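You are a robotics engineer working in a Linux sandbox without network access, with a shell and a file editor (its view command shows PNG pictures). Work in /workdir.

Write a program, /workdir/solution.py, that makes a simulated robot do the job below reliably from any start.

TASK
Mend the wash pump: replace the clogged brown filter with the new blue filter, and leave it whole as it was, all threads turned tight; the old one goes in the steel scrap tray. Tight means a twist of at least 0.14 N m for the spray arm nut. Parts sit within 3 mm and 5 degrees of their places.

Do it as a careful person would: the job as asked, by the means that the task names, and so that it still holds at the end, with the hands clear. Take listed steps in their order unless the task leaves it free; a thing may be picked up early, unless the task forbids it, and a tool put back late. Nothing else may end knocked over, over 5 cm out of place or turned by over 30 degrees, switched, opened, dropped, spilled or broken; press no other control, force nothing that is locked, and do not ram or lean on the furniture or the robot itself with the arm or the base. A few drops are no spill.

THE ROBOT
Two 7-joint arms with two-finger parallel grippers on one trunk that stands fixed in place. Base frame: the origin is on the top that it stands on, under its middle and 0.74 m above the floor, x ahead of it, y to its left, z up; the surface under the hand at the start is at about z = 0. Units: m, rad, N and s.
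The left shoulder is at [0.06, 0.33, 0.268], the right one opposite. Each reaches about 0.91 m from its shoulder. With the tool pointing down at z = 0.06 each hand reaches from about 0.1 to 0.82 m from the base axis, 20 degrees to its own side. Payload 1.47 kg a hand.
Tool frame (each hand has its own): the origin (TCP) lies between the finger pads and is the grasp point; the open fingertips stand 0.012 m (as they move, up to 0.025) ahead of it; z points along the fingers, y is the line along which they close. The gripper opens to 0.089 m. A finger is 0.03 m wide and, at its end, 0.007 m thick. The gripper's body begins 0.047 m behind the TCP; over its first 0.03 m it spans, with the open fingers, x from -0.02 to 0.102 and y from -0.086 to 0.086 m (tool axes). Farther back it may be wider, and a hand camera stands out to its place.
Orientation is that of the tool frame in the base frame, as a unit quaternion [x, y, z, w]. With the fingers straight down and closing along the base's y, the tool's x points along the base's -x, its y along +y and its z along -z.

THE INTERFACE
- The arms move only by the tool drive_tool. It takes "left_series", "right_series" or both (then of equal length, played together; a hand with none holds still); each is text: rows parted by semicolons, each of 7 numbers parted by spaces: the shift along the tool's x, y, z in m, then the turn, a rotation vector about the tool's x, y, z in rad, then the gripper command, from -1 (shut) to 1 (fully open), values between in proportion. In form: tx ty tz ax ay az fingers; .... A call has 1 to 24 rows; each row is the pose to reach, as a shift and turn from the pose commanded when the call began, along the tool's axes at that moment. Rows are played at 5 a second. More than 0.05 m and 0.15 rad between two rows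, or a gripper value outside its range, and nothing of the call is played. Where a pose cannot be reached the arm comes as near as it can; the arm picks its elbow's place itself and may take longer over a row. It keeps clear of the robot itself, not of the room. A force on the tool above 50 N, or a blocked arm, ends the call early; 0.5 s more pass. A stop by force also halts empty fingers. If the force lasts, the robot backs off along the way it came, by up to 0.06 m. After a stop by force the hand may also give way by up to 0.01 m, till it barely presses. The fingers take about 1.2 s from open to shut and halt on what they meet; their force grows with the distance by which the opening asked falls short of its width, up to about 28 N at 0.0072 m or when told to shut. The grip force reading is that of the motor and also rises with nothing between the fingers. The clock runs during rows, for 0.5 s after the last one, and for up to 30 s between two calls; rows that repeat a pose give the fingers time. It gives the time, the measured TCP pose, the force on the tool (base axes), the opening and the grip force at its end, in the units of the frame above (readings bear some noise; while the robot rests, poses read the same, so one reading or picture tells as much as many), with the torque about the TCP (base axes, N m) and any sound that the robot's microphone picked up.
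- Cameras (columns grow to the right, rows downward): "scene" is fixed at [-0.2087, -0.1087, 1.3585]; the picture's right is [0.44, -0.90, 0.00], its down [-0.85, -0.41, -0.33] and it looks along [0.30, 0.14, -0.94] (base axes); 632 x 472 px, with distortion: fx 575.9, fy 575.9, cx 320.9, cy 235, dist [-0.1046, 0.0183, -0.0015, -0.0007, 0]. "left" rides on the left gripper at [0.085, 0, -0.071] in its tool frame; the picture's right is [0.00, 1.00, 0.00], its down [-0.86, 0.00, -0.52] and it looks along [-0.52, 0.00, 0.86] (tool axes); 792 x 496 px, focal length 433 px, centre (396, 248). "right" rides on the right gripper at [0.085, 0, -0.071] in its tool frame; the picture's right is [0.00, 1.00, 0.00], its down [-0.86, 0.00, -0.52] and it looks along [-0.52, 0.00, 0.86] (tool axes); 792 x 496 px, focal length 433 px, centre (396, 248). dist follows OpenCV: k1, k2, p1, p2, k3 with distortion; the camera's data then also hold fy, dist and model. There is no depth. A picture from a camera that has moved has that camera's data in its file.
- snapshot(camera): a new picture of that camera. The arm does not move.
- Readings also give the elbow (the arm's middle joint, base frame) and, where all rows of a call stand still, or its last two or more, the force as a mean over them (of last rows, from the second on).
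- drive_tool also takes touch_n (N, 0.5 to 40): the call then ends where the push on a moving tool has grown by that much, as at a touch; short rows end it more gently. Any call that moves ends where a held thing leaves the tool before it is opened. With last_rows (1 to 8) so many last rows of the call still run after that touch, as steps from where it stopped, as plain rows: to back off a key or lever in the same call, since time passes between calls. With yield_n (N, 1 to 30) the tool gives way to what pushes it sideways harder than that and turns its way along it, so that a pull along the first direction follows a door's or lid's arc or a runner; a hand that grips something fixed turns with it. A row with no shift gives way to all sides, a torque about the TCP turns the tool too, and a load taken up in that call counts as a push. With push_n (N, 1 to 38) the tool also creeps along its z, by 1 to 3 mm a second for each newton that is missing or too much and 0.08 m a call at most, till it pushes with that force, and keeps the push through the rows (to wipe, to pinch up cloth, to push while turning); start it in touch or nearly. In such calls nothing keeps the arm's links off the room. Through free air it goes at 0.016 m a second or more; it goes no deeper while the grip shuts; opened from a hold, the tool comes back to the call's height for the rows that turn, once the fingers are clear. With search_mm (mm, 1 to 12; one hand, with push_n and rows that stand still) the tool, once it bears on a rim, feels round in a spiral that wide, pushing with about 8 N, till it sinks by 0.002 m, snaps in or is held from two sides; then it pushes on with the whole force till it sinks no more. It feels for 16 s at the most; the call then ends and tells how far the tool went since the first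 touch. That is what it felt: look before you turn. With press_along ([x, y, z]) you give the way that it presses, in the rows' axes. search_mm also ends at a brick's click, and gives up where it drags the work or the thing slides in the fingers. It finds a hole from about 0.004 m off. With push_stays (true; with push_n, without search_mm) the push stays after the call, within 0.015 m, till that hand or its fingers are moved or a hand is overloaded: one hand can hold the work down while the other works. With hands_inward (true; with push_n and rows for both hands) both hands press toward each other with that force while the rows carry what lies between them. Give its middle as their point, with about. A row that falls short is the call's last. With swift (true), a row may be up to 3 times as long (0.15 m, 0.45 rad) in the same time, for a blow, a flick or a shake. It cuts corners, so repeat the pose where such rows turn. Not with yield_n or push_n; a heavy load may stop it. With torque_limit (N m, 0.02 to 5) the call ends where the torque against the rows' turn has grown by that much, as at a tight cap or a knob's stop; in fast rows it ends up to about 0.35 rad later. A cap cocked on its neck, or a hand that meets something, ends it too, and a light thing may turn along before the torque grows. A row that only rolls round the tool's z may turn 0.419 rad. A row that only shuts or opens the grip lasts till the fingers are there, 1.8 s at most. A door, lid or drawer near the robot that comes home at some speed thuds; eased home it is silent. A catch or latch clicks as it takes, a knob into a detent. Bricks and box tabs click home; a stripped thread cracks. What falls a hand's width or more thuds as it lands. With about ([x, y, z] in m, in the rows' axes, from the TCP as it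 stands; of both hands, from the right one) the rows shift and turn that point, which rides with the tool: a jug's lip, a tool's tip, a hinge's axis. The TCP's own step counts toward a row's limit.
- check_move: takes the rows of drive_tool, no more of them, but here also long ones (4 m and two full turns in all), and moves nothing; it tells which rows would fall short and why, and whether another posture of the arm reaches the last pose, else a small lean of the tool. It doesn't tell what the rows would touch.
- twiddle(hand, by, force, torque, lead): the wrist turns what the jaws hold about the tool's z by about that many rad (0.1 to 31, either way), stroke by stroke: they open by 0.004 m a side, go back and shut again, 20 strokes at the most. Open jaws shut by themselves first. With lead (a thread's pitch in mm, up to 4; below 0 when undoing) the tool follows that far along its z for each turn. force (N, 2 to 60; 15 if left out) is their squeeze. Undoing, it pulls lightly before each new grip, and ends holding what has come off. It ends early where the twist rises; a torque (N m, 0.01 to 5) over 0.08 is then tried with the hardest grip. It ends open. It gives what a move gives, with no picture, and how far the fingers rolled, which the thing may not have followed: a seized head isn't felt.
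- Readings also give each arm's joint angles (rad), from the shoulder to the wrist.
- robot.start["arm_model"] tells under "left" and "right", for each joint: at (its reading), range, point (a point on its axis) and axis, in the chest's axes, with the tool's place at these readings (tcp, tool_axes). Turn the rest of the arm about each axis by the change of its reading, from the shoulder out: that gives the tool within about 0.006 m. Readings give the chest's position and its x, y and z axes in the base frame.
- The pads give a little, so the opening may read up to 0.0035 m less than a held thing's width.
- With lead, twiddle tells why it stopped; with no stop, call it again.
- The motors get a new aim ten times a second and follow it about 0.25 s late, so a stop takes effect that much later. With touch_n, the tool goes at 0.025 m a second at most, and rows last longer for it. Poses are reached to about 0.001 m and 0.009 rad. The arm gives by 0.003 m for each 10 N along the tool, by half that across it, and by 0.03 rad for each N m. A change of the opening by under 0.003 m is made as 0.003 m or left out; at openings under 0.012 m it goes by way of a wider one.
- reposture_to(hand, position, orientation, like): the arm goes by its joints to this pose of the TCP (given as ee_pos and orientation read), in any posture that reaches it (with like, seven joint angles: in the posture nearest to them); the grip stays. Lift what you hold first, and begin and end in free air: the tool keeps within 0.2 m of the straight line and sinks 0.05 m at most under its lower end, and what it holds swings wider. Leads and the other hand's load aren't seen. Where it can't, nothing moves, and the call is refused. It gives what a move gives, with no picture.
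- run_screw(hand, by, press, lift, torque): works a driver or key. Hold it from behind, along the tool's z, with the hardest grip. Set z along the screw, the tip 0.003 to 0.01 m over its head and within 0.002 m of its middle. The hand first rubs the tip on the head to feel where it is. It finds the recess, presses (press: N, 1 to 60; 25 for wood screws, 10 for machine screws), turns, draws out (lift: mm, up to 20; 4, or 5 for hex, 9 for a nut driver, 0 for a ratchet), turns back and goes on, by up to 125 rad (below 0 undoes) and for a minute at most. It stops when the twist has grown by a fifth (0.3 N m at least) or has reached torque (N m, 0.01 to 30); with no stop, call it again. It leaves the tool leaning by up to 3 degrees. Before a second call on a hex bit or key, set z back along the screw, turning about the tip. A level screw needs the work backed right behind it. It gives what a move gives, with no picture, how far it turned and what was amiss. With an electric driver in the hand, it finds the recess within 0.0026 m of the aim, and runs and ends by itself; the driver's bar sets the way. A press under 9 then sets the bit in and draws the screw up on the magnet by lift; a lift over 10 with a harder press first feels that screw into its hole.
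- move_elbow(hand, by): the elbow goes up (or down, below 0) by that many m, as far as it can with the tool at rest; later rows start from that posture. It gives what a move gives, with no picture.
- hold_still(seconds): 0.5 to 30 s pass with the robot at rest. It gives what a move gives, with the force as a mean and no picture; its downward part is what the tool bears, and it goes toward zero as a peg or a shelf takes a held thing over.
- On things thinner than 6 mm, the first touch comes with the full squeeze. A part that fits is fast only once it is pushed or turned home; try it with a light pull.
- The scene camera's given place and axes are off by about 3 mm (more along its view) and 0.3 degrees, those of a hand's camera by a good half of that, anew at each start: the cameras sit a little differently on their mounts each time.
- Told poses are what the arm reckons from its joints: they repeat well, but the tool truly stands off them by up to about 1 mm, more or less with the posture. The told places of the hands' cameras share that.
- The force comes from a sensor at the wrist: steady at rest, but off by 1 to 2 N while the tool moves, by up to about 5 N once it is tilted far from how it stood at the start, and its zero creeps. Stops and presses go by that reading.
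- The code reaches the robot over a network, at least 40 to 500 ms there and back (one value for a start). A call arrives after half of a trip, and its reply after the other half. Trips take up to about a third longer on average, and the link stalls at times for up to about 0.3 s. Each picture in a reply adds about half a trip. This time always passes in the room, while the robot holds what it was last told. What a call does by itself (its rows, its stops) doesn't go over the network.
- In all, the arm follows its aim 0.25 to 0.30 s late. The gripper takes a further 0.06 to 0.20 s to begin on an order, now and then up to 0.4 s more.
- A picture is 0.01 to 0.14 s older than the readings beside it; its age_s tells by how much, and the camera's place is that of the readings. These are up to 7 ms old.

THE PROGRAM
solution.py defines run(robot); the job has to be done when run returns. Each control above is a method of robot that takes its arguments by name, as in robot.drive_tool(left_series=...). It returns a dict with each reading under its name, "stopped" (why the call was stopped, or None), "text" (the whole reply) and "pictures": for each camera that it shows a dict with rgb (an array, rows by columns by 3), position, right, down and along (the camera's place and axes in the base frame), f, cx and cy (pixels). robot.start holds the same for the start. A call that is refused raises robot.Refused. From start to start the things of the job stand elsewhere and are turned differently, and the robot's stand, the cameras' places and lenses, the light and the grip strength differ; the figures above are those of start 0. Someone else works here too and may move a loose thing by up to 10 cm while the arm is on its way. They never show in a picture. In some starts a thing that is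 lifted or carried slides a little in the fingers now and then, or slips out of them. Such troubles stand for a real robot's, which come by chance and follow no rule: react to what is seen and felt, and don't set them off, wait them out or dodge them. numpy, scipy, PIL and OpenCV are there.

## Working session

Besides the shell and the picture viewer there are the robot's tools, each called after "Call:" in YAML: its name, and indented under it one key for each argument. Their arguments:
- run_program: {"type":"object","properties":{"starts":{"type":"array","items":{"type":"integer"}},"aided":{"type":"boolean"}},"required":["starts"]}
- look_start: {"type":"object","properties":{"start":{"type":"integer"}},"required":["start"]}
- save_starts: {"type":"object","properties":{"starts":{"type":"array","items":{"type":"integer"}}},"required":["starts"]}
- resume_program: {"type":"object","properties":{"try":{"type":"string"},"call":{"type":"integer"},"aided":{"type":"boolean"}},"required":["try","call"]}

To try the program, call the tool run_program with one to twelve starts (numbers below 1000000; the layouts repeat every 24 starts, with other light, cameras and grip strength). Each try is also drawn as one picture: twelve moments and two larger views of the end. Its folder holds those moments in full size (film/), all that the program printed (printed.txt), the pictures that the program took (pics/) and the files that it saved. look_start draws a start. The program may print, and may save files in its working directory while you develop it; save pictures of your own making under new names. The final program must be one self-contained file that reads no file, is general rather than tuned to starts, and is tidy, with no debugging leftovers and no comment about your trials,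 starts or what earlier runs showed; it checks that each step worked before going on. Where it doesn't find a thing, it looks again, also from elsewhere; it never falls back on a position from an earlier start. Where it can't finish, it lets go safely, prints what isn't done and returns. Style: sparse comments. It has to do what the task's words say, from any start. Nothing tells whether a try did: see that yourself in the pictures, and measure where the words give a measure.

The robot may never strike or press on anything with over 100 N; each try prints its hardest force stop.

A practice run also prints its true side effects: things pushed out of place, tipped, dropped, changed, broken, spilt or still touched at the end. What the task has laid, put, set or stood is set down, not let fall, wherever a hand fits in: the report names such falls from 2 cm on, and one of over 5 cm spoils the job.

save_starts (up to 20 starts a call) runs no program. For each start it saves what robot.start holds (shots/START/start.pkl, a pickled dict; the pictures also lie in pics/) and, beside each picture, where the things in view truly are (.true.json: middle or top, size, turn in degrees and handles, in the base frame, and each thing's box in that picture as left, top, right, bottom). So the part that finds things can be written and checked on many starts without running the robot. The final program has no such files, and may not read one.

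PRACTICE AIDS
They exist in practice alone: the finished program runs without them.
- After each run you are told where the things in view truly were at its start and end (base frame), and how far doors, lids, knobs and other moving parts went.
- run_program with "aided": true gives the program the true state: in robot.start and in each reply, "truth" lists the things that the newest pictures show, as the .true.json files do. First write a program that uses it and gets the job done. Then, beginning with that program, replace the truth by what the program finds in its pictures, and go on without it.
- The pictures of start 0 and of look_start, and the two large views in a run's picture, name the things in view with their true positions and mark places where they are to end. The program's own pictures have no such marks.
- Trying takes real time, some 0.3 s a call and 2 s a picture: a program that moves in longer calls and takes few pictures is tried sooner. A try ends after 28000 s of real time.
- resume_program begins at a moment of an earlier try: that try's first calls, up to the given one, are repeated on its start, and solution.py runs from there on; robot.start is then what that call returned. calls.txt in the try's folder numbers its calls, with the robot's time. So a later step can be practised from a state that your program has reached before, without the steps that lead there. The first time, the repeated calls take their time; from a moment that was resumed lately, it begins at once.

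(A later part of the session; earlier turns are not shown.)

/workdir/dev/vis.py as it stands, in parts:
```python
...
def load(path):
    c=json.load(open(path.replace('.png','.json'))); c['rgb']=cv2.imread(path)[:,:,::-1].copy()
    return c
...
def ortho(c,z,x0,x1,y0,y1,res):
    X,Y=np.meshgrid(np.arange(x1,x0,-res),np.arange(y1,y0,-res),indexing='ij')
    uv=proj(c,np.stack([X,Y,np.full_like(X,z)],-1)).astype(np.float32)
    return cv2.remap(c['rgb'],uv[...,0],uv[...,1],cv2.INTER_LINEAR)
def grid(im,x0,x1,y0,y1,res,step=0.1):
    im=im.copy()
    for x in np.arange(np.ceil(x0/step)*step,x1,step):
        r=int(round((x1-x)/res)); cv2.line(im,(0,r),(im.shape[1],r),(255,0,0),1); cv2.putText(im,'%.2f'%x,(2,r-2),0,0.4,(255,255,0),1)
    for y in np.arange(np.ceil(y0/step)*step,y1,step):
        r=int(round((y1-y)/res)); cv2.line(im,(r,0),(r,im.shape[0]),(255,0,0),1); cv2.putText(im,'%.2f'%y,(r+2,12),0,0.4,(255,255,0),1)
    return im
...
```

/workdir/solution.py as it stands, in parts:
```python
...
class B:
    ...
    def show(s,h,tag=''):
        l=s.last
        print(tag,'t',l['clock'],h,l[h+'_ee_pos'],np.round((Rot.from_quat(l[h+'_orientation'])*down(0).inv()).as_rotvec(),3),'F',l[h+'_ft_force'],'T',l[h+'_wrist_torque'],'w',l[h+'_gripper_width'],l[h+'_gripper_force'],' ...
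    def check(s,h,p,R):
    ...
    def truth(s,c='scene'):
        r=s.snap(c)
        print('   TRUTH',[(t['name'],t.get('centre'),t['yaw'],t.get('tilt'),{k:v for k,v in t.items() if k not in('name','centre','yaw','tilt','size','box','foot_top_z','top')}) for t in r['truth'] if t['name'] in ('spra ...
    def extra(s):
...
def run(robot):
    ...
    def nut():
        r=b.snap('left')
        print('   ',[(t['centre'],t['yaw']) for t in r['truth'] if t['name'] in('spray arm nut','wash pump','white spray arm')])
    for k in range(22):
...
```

View /workdir/pics/a.png

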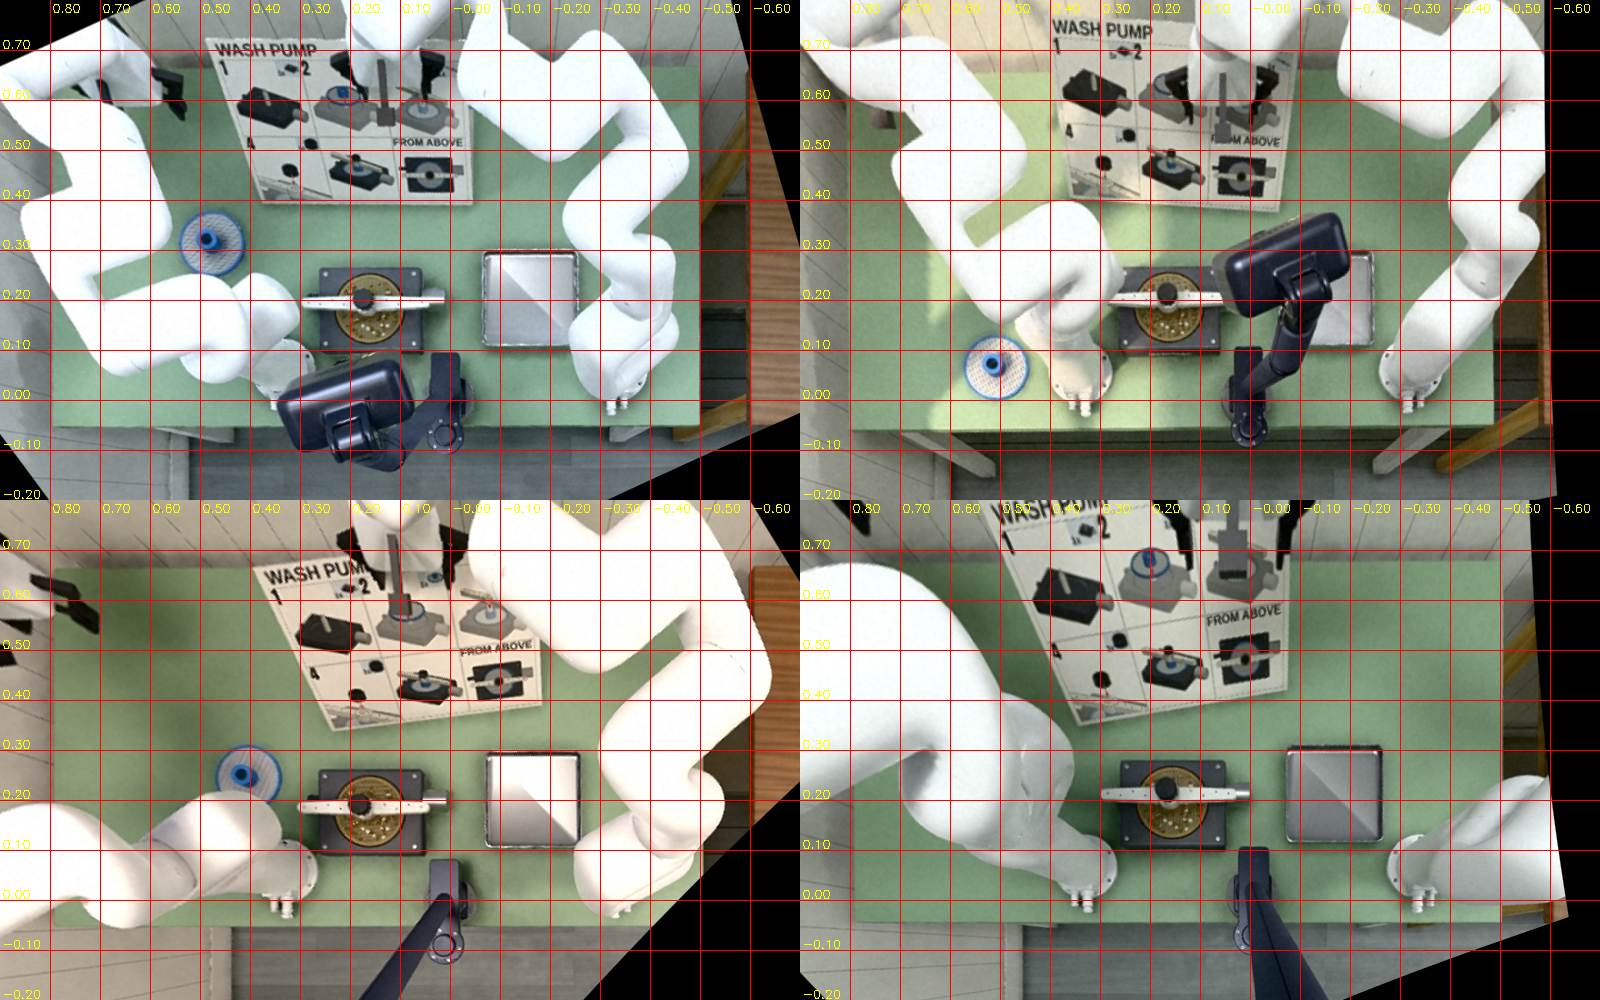

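```bash
cd /workdir/dev && python3 -c "
from vis import *
o=[]
for f,z in (('005_start0/pics/030_left',0.05),('004_start0/pics/008_left',0.05),('004_start0/pics/008_left',0.093)):
    c=load('../runs/'+f+'.png'); a=(0.07,0.27,-0.01,0.29,0.0005)
    o.append(grid(ortho(c,z,*a),*a,0.02)[:400,:600])
c=load('../runs/006_start0/pics/057_left.png'); a=(0.19,0.39,0.1,0.4,0.0005);o.append(grid(ortho(c,0.017,*a),*a,0.02)[:400,:600])
cv2.imwrite('../pics/a.png',cv2.resize(np.vstack([np.hstack(o[:2]),np.hstack(o[2:])])[:,:,::-1],None,fx=1.3,fy=1.3))
"
```

```text
(no output)
```

View /workdir/pics/a.png

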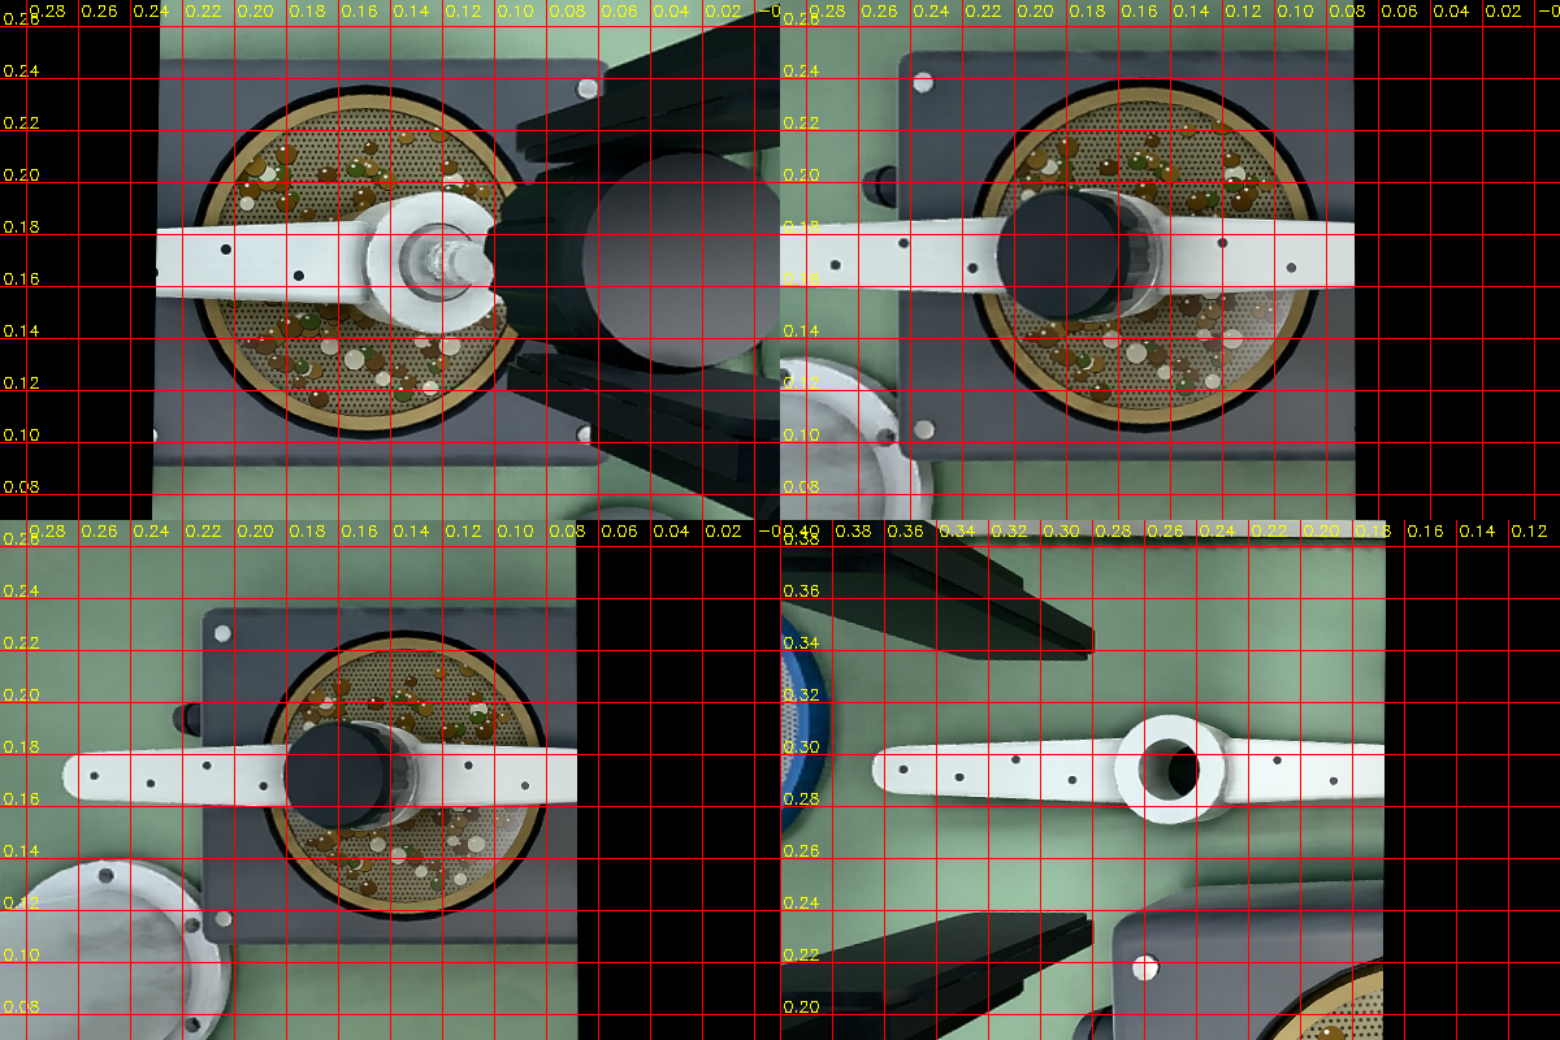

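```bash
cd /workdir/dev && cat > m1_base.py <<'EOF'
"""Replaces the wash pump's filter: nut off, spray arm off, filters swapped, all put back and tightened."""
from dataclasses import dataclass, replace

import cv2
import numpy as np
from scipy.optimize import least_squares
from scipy.spatial.transform import Rotation

UP = np.array([0.0, 0.0, 1.0])
FULL_OPENING = 0.0887

NUT, ARM, OLD, NEW = "nut", "spray arm", "brown filter", "blue filter"
PUMP, TRAY, LEAFLET = "pump", "tray", "leaflet"


@dataclass(frozen=True)
class Part:
    width: float    # across the hub that is gripped
    height: float
    radius: float   # greatest reach from the axis
    grip: float     # height of the grasp point over the underside
    seat: float     # height of the underside on the pump


PARTS = {
    NUT: Part(0.038, 0.020, 0.019, 0.026, 0.100),
    ARM: Part(0.042, 0.022, 0.120, 0.026, 0.076),
    OLD: Part(0.040, 0.030, 0.065, 0.033, 0.046),
    NEW: Part(0.040, 0.030, 0.065, 0.033, 0.046),
}
DECK, STUD_TOP, PITCH = 0.050, 0.113, 0.00175
TRAY_HALF, TRAY_RIM, TRAY_FLOOR = 0.095, 0.022, 0.004
LEAFLET_HALF, LEAFLET_FOOT, LEAFLET_RIDGE, LEAFLET_TOP = 0.21, 0.0965, 0.045, 0.265


class Trouble(Exception):
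    pass


def wrap(angle):
    return (angle + np.pi) % (2 * np.pi) - np.pi


def turn(vector):
    return Rotation.from_rotvec(vector).as_matrix()


def rotvec(matrix):
    return Rotation.from_matrix(matrix).as_rotvec()


def unit(vector):
    return vector / np.linalg.norm(vector)


def swing(a, b):
    """The shortest rotation that takes the unit vector a to b."""
    axis = np.cross(a, b)
    sine = np.linalg.norm(axis)
    if sine < 1e-9:
        return np.eye(3) if a @ b > 0 else turn([np.pi, 0, 0])
    return turn(axis / sine * np.arctan2(sine, a @ b))


def ring(radius, z, count, start=0.0, end=2 * np.pi):
    a = start + (np.arange(count) + 0.5) * (end - start) / count
    return np.c_[radius * np.cos(a), radius * np.sin(a), np.full(count, z)]


@dataclass(frozen=True)
class Pose:
    """A frame. A thing's origin is the middle of its underside, its x lies along its length."""
    p: np.ndarray
    R: np.ndarray

    @staticmethod
    def flat(x, y, z=0.0, yaw=0.0):
        return Pose(np.array([x, y, z], float), turn(yaw * UP))

    @staticmethod
    def tool(p, heading, lean=0.0):
        """Fingers down, camera towards heading; lean tips the fingers away from the camera's side."""
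        return Pose(np.array(p, float), turn(heading * UP) @ np.diag([1.0, -1.0, -1.0]) @ turn([0, -lean, 0]))

    def __matmul__(self, other):
        return Pose(self.p + self.R @ other.p, self.R @ other.R)

    def inverse(self):
        return Pose(-self.R.T @ self.p, self.R.T)

    def apply(self, points):
        return points @ self.R.T + self.p

    def shifted(self, by):
        return Pose(self.p + by, self.R)

    def at_height(self, z):
        return self.shifted((z - self.p[2]) * UP)

    @property
    def yaw(self):
        return np.arctan2(self.R[1, 0], self.R[0, 0])

    @property
    def tilt(self):
        return np.arccos(np.clip(self.R[2, 2], -1, 1))


def apart(a, b):
    return np.linalg.norm(a.p[:2] - b.p[:2])


EOF
cat > m2_hand.py <<'EOF'
class Hand:
    """One arm, moved by poses in the base frame."""

    def __init__(self, robot, side):
        self.robot, self.side = robot, side
        self.reading = robot.start
        self.shoulder = np.add(robot.start["arm_model"][side]["point"][0], robot.start["chest position"])
        self.opening = FULL_OPENING

    def read(self, name):
        return np.array(self.reading[f"{self.side}_{name}"], float)

    @property
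    def pose(self):
        return Pose(self.read("ee_pos"), Rotation.from_quat(self.read("orientation")).as_matrix())

    @property
    def width(self):
        return float(self.read("gripper_width"))

    def polar(self, pose):
        """Radius, azimuth, heading off the radius (about the last joint's angle) and the tool's lean."""
        d = pose.p[:2] - self.shoulder[:2]
        azimuth = np.arctan2(d[1], d[0])
        heading = np.arctan2(-pose.R[1, 1], -pose.R[0, 1]) - np.pi / 2
        lean = rotvec(Pose.tool(pose.p, heading).R.T @ pose.R)
        return np.hypot(*d), azimuth, wrap(heading - azimuth), lean

    def reaches(self, pose, roll_limit=2.3):
        flange = pose.p - 0.247 * pose.R[:, 2] - self.shoulder
        along = flange @ pose.R[:, 2]
        across = np.sqrt(max(flange @ flange - along ** 2, 0.0))
        _, azimuth, roll, _ = self.polar(pose)
        return 0.141 < np.hypot(along, across - 0.076) < 0.61 and abs(roll) <= roll_limit and abs(azimuth) < 2.4

    def series(self, rows):
        fingers = 2 * self.opening / FULL_OPENING - 1
        text = ";".join(" ".join(f"{v:.5f}" for v in (*row, fingers)) for row in rows)
        return {f"{self.side}_series": text}

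    def rows_to(self, poses):
        back = self.pose.inverse()
        return [np.r_[rel.p, rotvec(rel.R)] for rel in (back @ pose for pose in poses)]

    def play(self, rows, **options):
        self.reading = self.robot.drive_tool(**self.series(rows), **options)
        return self.reading["stopped"]

    def follow(self, waypoints, step=0.03, **options):
        """Goes through the waypoints; returns why it was stopped, or None."""
        todo = list(waypoints)
        while todo:
            poses, last = [], self.pose
            while todo and len(poses) < 24:
                shift, spin = todo[0].p - last.p, rotvec(last.R.T @ todo[0].R)
                count = max(1, np.ceil(max(np.linalg.norm(shift) / step, np.linalg.norm(spin) / 0.13)))
                last = Pose(last.p + shift / count, last.R @ turn(spin / count))
                poses.append(last)
                if count == 1:
                    todo.pop(0)
            if self.play(self.rows_to(poses), **options):
                return self.reading["stopped"]
        return None

    def error(self, goal):
        return np.linalg.norm(self.pose.p - goal.p), np.linalg.norm(rotvec(self.pose.R.T @ goal.R))

    def settle(self, goal, within=0.0006):
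        for _ in range(3):
            shift, spin = self.error(goal)
            if shift < within and spin < 12 * within:
                return
            if shift > 0.02 or spin > 0.1:
                break
            self.follow([goal])
        if self.error(goal)[0] > max(0.003, within):
            raise Trouble(f"the {self.side} hand fell short of its pose")

    def can_follow(self, waypoints):
        picks = np.unique(np.linspace(0, len(waypoints) - 1, 12).round().astype(int))
        reply = self.robot.check_move(**self.series(self.rows_to([waypoints[i] for i in picks])))
        return "fall short" not in reply["text"]

    def feel_to(self, goal, force, step=0.005):
        """Moves slowly to the goal; True if it met something first."""
        return bool(self.follow([goal], step, touch_n=force))

    def roll(self, angle, feed=0.0, step=0.4, **options):
        count = int(np.ceil(abs(angle) / step))
        return self.play([np.array([0, 0, feed, 0, 0, angle]) * k / count for k in range(1, count + 1)], **options)

    def set_opening(self, opening):
        self.opening = min(opening, FULL_OPENING)
        self.play([np.zeros(6)])

    def rest(self, seconds=0.5):
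        self.reading = self.robot.hold_still(seconds=seconds)


EOF
cat > m3_plan.py <<'EOF'
def gripper_outline(opening):
    """Points on the gripper's lower and outer faces, in the tool frame."""
    half = opening / 2
    profile = [(half + 0.007, 0.023), (half, 0.023), (half + 0.013, 0.0), (half + 0.022, -0.02),
               (half + 0.042, -0.047), (half + 0.042, -0.08)]
    fingers = [(x, side * y, z) for y, z in profile for side in (-1, 1) for x in (-0.016, 0.016)]
    camera = [(x, y, z) for x, z in ((0.03, -0.047), (0.065, -0.047), (0.102, -0.047), (0.112, -0.085))
              for y in (-0.022, 0.022)]
    return np.vstack([fingers, camera, ring(0.05, -0.08, 8), ring(0.07, -0.2, 8)])


def part_outline(name):
    if name == ARM:
        return np.array([(x, y, 0.0) for x in np.linspace(-0.12, 0.12, 11) for y in (-0.012, 0.012)])
    radius = PARTS[name].radius
    return np.vstack([ring(radius, 0, 16 if radius > 0.03 else 6), ring(radius / 2, 0, 7), np.zeros((1, 3))])


class Terrain:
    """The things on the table and the robot's own feet, as heights that the hand has to stay above."""
    WALL = 9.0

    def __init__(self, things, shoulders, skip=()):
        self.things = {name: pose for name, pose in things.items() if name not in skip}
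        self.shoulders = shoulders

    def height(self, points, margin):
        x, y = points[..., 0], points[..., 1]
        top = np.zeros(x.shape)

        def raise_to(inside, z):
            np.maximum(top, np.where(inside, z, 0.0), out=top)

        for shoulder in self.shoulders:
            radius = np.hypot(x - shoulder[0], y - shoulder[1])
            raise_to(radius < 0.064 + margin, 0.03)
            raise_to(radius < 0.048 + margin, self.WALL)
        raise_to((x < 0.08 + margin) & (abs(y) < 0.045 + margin), 0.16)
        raise_to((x < 0.035 + margin) & (abs(y) < 0.035 + margin), self.WALL)
        for name, pose in self.things.items():
            cos, sin = np.cos(pose.yaw), np.sin(pose.yaw)
            u = (x - pose.p[0]) * cos + (y - pose.p[1]) * sin
            v = (y - pose.p[1]) * cos - (x - pose.p[0]) * sin
            radius = np.hypot(u, v) - margin
            if name == PUMP:
                raise_to((abs(u) < 0.098 + margin) & (abs(v) < 0.082 + margin), DECK)
                raise_to((u < 0.146 + margin) & (u > -0.128 - margin) & (abs(v) < 0.04 + margin), DECK)
                raise_to(radius < 0.012, STUD_TOP)
            elif name == TRAY:
                extent = np.maximum(abs(u), abs(v))
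                raise_to(extent < TRAY_HALF, TRAY_FLOOR)
                raise_to(abs(extent - TRAY_HALF + 0.004) < 0.004 + margin, TRAY_RIM)
            elif name == LEAFLET:
                slack = margin + 0.01
                front = (v + LEAFLET_FOOT + slack) / (LEAFLET_FOOT + LEAFLET_RIDGE)
                back = (LEAFLET_FOOT + slack - v) / (LEAFLET_FOOT - LEAFLET_RIDGE)
                slope = np.minimum(np.minimum(front, back), 1.0)
                raise_to((abs(u) < LEAFLET_HALF + slack) & (slope > 0), LEAFLET_TOP * slope + 0.01)
            else:
                part = PARTS[name]
                rise = pose.p[2] + max(0.0, pose.R[2, 2]) * part.height + part.radius * np.sin(pose.tilt)
                raise_to(radius < part.width / 2, rise)
                if name == ARM:
                    raise_to((abs(u) < part.radius + margin) & (abs(v) < 0.013 + margin), rise)
                else:
                    raise_to(radius < part.radius, rise - (0.02 if name != NUT and pose.tilt < 0.2 else 0))
        return top

    def headroom(self, points, margin):
        """By how much the lowest of the points clears what is under it."""
        return (points[..., 2] - self.height(points, margin)).min(axis=-1)


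def arch(along, floor):
    """The lowest line without dips that stays on or above floor."""
    hull = []
    for point in zip(along, floor):
        while len(hull) > 1 and ((hull[-1][0] - hull[-2][0]) * (point[1] - hull[-2][1])
                                 >= (hull[-1][1] - hull[-2][1]) * (point[0] - hull[-2][0])):
            hull.pop()
        hull.append(point)
    return np.interp(along, *np.transpose(hull))


def plan_routes(hand, start, goal, outline, terrain, margin=0.012, clearance=0.015):
    """Paths round the hand's shoulder that clear the terrain, the lowest and shortest first."""
    (r0, a0, roll0, lean0), (r1, a1, roll1, lean1) = hand.polar(start), hand.polar(goal)
    length = np.hypot(r1 - r0, (a1 - a0) * (r0 + r1) / 2) + 0.1 * abs(a1 + roll1 - a0 - roll0)
    along = np.linspace(0, 1, int(length / 0.012) + 3)
    routes = []
    for bow in (0.0, -0.03, 0.03, -0.06, 0.07) if length > 0.1 else (0.0,):
        for early in (1.0, 0.5, 2.0) if abs(roll1 - roll0) > 0.5 else (1.0,):
            poses = []
            for t in along:
                radius, azimuth = r0 + (r1 - r0) * t + bow * np.sin(np.pi * t), a0 + (a1 - a0) * t
                s = t ** early if early >= 1 else 1 - (1 - t) ** (1 / early)
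                p = hand.shoulder * [1, 1, 0] + radius * np.array([np.cos(azimuth), np.sin(azimuth), 0])
                pose = Pose.tool(p, azimuth + roll0 + (roll1 - roll0) * s)
                poses.append(Pose(p, pose.R @ turn(lean0 + (lean1 - lean0) * t)))
            floor = clearance - terrain.headroom(np.array([pose.apply(outline) for pose in poses]), margin)
            if floor[1:-1].max() > 0.42:
                continue
            floor[0], floor[-1] = max(start.p[2], floor[1]), max(goal.p[2], floor[-2])
            heights = arch(along, floor)
            while heights.max() < 0.42 and not all(hand.reaches(pose.at_height(z), np.pi)
                                                   for pose, z in zip(poses[1:-1], heights[1:-1])):
                heights = heights + 0.02
            if heights.max() < 0.43:
                path = [pose.at_height(z) for pose, z in zip(poses, heights)]
                routes.append((heights.max() + heights.mean() + 0.2 * abs(bow) + 0.002 * (early != 1), path))
    return [thin_out(path) + [goal] for _, path in sorted(routes, key=lambda route: route[0])]


def thin_out(path):
    kept = [path[0]]
    for pose, following in zip(path[1:], path[2:]):
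        if (np.linalg.norm(following.p - kept[-1].p) > 0.029
                or np.linalg.norm(rotvec(kept[-1].R.T @ following.R)) > 0.125):
            kept.append(pose)
    return kept + [path[-1]]


EOF
cat > aided.py <<'EOF'
import json, os
NAMES = {'spray arm nut': NUT, 'white spray arm': ARM, 'clogged brown filter': OLD, 'blue filter': NEW,
         'wash pump': PUMP, 'steel scrap tray': TRAY, 'leaflet': LEAFLET}
def true_poses(reply):
    out = {}
    for t in reply.get('truth', []):
        n = NAMES.get(t['name'])
        if not n: continue
        yaw = np.radians(t['yaw']); c = np.array(t['centre'])
        p = Pose.flat(c[0], c[1], t['foot_top_z'][0], yaw)
        if n == PUMP: p = p @ Pose.flat(-0.009, 0, 0)
        out[n] = (p, t['tilt'])
    return out

class Job:
    def __init__(s, robot):
        s.robot = robot; s.hand = Hand(robot, 'left'); s.other = Hand(robot, 'right')
        s.things = {}; s.held = None; s.log = []; s.tilts = {}
        s.note(robot.start, 'start')
    def note(s, r, tag):
        for n, (p, tilt) in true_poses(r).items():
            if n in s.things and n != s.held and np.linalg.norm(p.p - s.things[n].p) > 0.004:
                print('  MOVED', n, s.things[n].p.round(3), '->', p.p.round(3), 'yaw %.0f' % np.degrees(p.yaw), 'tilt', tilt, 'at', tag, s.hand.reading['clock'])
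            s.things[n] = p; s.tilts[n] = tilt
    def look(s, tag, cam='left'):
        r = s.robot.snapshot(camera=cam)
        s.note(r, tag)
        pic = r['pictures'][cam]
        name = 'd%03d_%s' % (len(s.log), tag)
        cv2.imwrite(name + '.jpg', pic['rgb'][:, :, ::-1], [1, 97])
        s.log.append(dict(name=name, cam=cam, held=s.held, clock=s.hand.reading['clock'], truth=r['truth'], tcp=s.hand.pose.p.tolist(), R=s.hand.pose.R.tolist(), width=s.hand.width,
                          pic={k: np.asarray(v).tolist() for k, v in pic.items() if k != 'rgb'}))
        json.dump(s.log, open('log.json', 'w'))
        if s.held:
            rel = s.hand.pose.inverse() @ s.things[s.held]
            print('  inhand', s.held, tag, (rel.p * 1000).round(1), 'tilt', s.tilts[s.held], 'w', s.hand.width, 't', s.hand.reading['clock'])
    def terrain(s, skip=()):
        return Terrain(s.things, [s.hand.shoulder, s.other.shoulder], (s.held,) + tuple(skip))
    def outline(s):
        o = gripper_outline(s.hand.width)
        if s.held: o = np.vstack([o, s.inhand.apply(part_outline(s.held))])
        return o
    def travel(s, goal):
        for route in plan_routes(s.hand, s.hand.pose, goal, s.outline(), s.terrain())[:4]:
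            if s.hand.can_follow(route): break
            print('  route refused')
        else: raise Trouble('no route to %s' % goal.p)
        why = s.hand.follow(route)
        if why:
            print('  travel stopped', why, s.hand.pose.p, s.hand.width); return False
        s.hand.settle(goal); return True
    def grasp_for(s, name):
        part, t = PARTS[name], s.things[name]
        p = t.p + part.grip * UP
        az = s.hand.polar(Pose.tool(p, 0))[1]
        heads = sorted([t.yaw, t.yaw + np.pi], key=lambda h: abs(wrap(h - az))) if name == ARM else [az + d for d in (0, .5, -.5, 1, -1, 1.5, -1.5, 2, -2)]
        ter = s.terrain([name] + ([PUMP, ARM, OLD, NEW] if t.p[2] > 0.04 else []))
        for lean in (0, 0.1, 0.2, 0.3, 0.4):
            for h in heads:
                g = Pose.tool(p + 0.012 * lean * UP, h, lean)
                if s.hand.reaches(g) and ter.headroom(g.apply(gripper_outline(part.width + 0.016)), 0.005) > 0: return g
        raise Trouble('no grasp')
    def pick(s, name):
        part = PARTS[name]
        for attempt in range(4):
            if s.tilts[name] > 5: raise Trouble('tilted ' + name)
            g = s.grasp_for(name); before = s.things[name]
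            s.hand.opening = FULL_OPENING
            s.travel(g.shifted(0.09 * UP)); s.look('hover_' + name[:3])
            if apart(before, s.things[name]) > 0.003: continue
            s.hand.opening = part.width + 0.016
            s.hand.follow([g.shifted(0.045 * UP)]); s.hand.settle(g.shifted(0.045 * UP)); s.look('near_' + name[:3])
            if apart(before, s.things[name]) > 0.003: continue
            if s.hand.feel_to(g, 4): print('  touched on the way down')
            s.look('at_' + name[:3])
            if apart(before, s.things[name]) > 0.003: s.hand.follow([g.shifted(0.09 * UP)]); continue
            s.hand.set_opening(0)
            print('grip', name, s.hand.width, s.hand.read('gripper_force'), s.hand.read('ft_force'), 'lean', s.hand.polar(g)[3].round(2), s.hand.read('joint angles'))
            s.held = name; s.inhand = s.hand.pose.inverse() @ s.things[name]
            s.look('grip_' + name[:3])
            return
        raise Trouble('pick')
    def lost(s):
        if s.hand.width > PARTS[s.held].width - 0.006: return False
        n = s.held; s.held = None
        s.hand.rest(1.5); s.hand.set_opening(FULL_OPENING)
        s.look('lost_' + n[:3]); s.look('lost', 'scene')
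        print('  LOST', n, s.things[n].p, s.tilts[n], 'hand', s.hand.pose.p)
        return True
    def lift(s):
        t = s.hand.pose @ s.inhand
        rise = STUD_TOP + 0.015 - t.p[2] if apart(t, s.things[PUMP]) < 0.01 else 0.03
        why = s.hand.follow([s.hand.pose.shifted(max(rise, 0.005) * UP)], 0.01)
        if why: print('  lift stopped', why)
        s.look('lift_' + s.held[:3])
    def spot(s, name):
        ter = s.terrain(); pump = s.things[PUMP]; best = None
        o = np.vstack([gripper_outline(PARTS[name].width + 0.025), s.inhand.apply(part_outline(name)) - [0, 0, 0.002]])
        xs, ys = np.meshgrid(np.arange(0.05, 0.56, 0.01), np.arange(-0.2, 0.7, 0.01))
        xy = np.c_[xs.ravel(), ys.ravel(), np.zeros(xs.size)]
        d = xy[:, :2] - s.hand.shoulder[:2]; r = np.hypot(*d.T); az = np.arctan2(d[:, 1], d[:, 0])
        for h in np.arange(-np.pi, np.pi, np.pi / 12):
            g = Pose.tool([0, 0, PARTS[name].grip], h)
            ok = (r > 0.235) & (r < 0.55) & (abs(wrap(h - az)) < 2.0)
            pts = xy[ok][:, None] + g.apply(o)
            free = ter.headroom(pts, 0.02) > 0
            for p, a in zip(xy[ok][free], az[ok][free]):
                cost = np.linalg.norm(p[:2] - pump.p[:2]) + 0.03 * abs(wrap(h - a))
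                if best is None or cost < best[0]: best = (cost, g.shifted(p))
        print('spot', name, best[1].p, np.degrees(best[1].yaw).round())
        return best[1]
    def put(s, name, where):
        pump = s.things[PUMP]
        if where == 'table': goal = s.spot(name); rise = 0.03
        else:
            base = s.things[TRAY if where == 'tray' else PUMP]
            z = TRAY_FLOOR if where == 'tray' else PARTS[name].seat
            rise = 0.04 if where == 'tray' else STUD_TOP + 0.016 - z
            goal = Pose.flat(base.p[0], base.p[1], z, pump.yaw) @ s.inhand.inverse()
            if name != ARM:
                az = s.hand.polar(goal)[1]
                goal = Pose.flat(base.p[0], base.p[1], z, pump.yaw + az - goal.yaw) @ s.inhand.inverse()
        s.travel(goal.shifted(rise * UP))
        s.look('over_' + name[:3])
        if s.lost(): return False
        if where != 'table' and apart(base, s.things[TRAY if where == 'tray' else PUMP]) > 0.003: return s.put(name, where)
        touched = s.hand.feel_to(goal.shifted(-0.005 * UP), 4)
        print('put', name, where, touched, 'dz', round(s.hand.pose.p[2] - goal.p[2], 4), s.hand.read('ft_force'))
        s.look('down_' + name[:3])
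        if s.lost(): return False
        if name == NUT and where == 'pump': return True
        s.hand.set_opening(PARTS[name].width + 0.016); s.held = None
        s.hand.follow([s.hand.pose.shifted(0.08 * UP)]); s.look('left_' + name[:3])
        return True
    def transfer(s, name, where, held=False):
        for k in range(4):
            if not held: s.pick(name)
            held = False
            s.lift()
            if s.lost(): continue
            if s.put(name, where): return
        raise Trouble('transfer')
    def strokes(s, sign):
        h = s.hand; c = s.things[PUMP].p * [1, 1, 0]; az = h.polar(h.pose)[1]
        z = h.pose.p[2]
        for k in range(14):
            roll = h.polar(h.pose)[2]
            a = roll - sign * -2.1
            feed = a / (2 * np.pi) * PITCH
            why = h.roll(a, feed, **(dict(torque_limit=0.15) if sign > 0 else {}))
            z -= feed
            f, t = h.read('ft_force'), h.read('wrist_torque')
            if sign < 0:
                z0 = h.pose.p[2]
                fast = h.feel_to(h.pose.shifted(0.004 * UP), 4, 0.002)
                print('  stroke', k, f, t, 'fast', fast, round(h.pose.p[2] - z0, 4), h.read('ft_force'))
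                if not fast: return
            else:
                print('  stroke', k, f, t, (why or '')[:60])
                if why:
                    for j in range(8):
                        if h.read('wrist_torque')[2] > 0.22: break
                        h.roll(0.05); print('    ', h.read('wrist_torque'))
                    return
            h.set_opening(0.05)
            h.roll(h.polar(h.pose)[2] - sign * 2.1)
            h.settle(Pose.tool(c + z * UP, az + sign * 2.1))
            if k % 3 == 1: s.look('stroke')
            h.set_opening(0)
    def run(s):
        h, o = s.hand, s.other
        o.follow([o.pose.at_height(0.38), Pose.tool([0.36, -0.2, 0.38], 2.2), Pose.tool([0.33, -0.36, 0.33], 1.7)], 0.04)
        h.reading = o.reading
        s.look('survey', 'right'); s.look('survey', 'scene')
        h.follow([h.pose.at_height(0.38)])
        for az, r in ((1.0, 0.3), (0.3, 0.36), (-0.5, 0.36), (-1.05, 0.45)):
            s.travel(Pose.tool(h.shoulder * [1, 1, 0] + [r * np.cos(az), r * np.sin(az), 0.36], az)); s.look('survey')
        s.look('survey', 'scene')
        c = s.things[PUMP].p; az = h.polar(Pose.tool(c, 0))[1]
        for roll, z in ((0, 0.26), (2.0, 0.19), (0, 0.19), (-2.0, 0.19)):
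            s.travel(Pose.tool(c * [1, 1, 0] + z * UP, az + roll)); s.look('calib')
        s.pick(NUT); s.held = None
        s.strokes(-1); s.held = NUT
        s.look('off'); s.inhand = h.pose.inverse() @ s.things[NUT]
        s.transfer(NUT, 'table', True)
        s.transfer(ARM, 'table')
        s.transfer(OLD, 'tray')
        s.travel(Pose.tool(c * [1, 1, 0] + 0.19 * UP, az)); s.look('bare')
        s.transfer(NEW, 'pump')
        s.transfer(ARM, 'pump')
        s.transfer(NUT, 'pump'); s.held = None
        s.strokes(1)
        h.set_opening(0.06); h.follow([h.pose.shifted(0.08 * UP)]); s.look('end')

def run(robot):
    np.set_printoptions(suppress=True, precision=4)
    try: Job(robot).run(); print('DONE')
    except Trouble as e: print('TROUBLE', e)
EOF
cat m1_base.py m2_hand.py m3_plan.py aided.py > ../solution.py; python3 -c "
import sys; sys.path.insert(0,'..')
import solution as S, pickle, numpy as np
class R: start=pickle.load(open('../shots/0/start.pkl','rb'))
h=S.Hand(R,'left'); print(h.polar(h.pose)); print(h.polar(S.Pose.tool([0.3,0.33,0.1],0.5,0.2)), S.Pose.tool([0.3,0.33,0.1],0,0.2).R)
"
```

```text
(np.float64(0.3657157366042648), np.float64(0.30895291343179654), np.float64(2.8326397401579966), array([0.0000000e+00, 0.0000000e+00, 1.2246468e-16]))
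(np.float64(0.24009999999999998), np.float64(0.0), np.float64(0.5), array([ 5.65738627e-19, -2.00000000e-01, -9.87531600e-18])) [[ 0.98006658  0.         -0.19866933]
 [ 0.         -1.          0.        ]
 [-0.19866933  0.         -0.98006658]]
```

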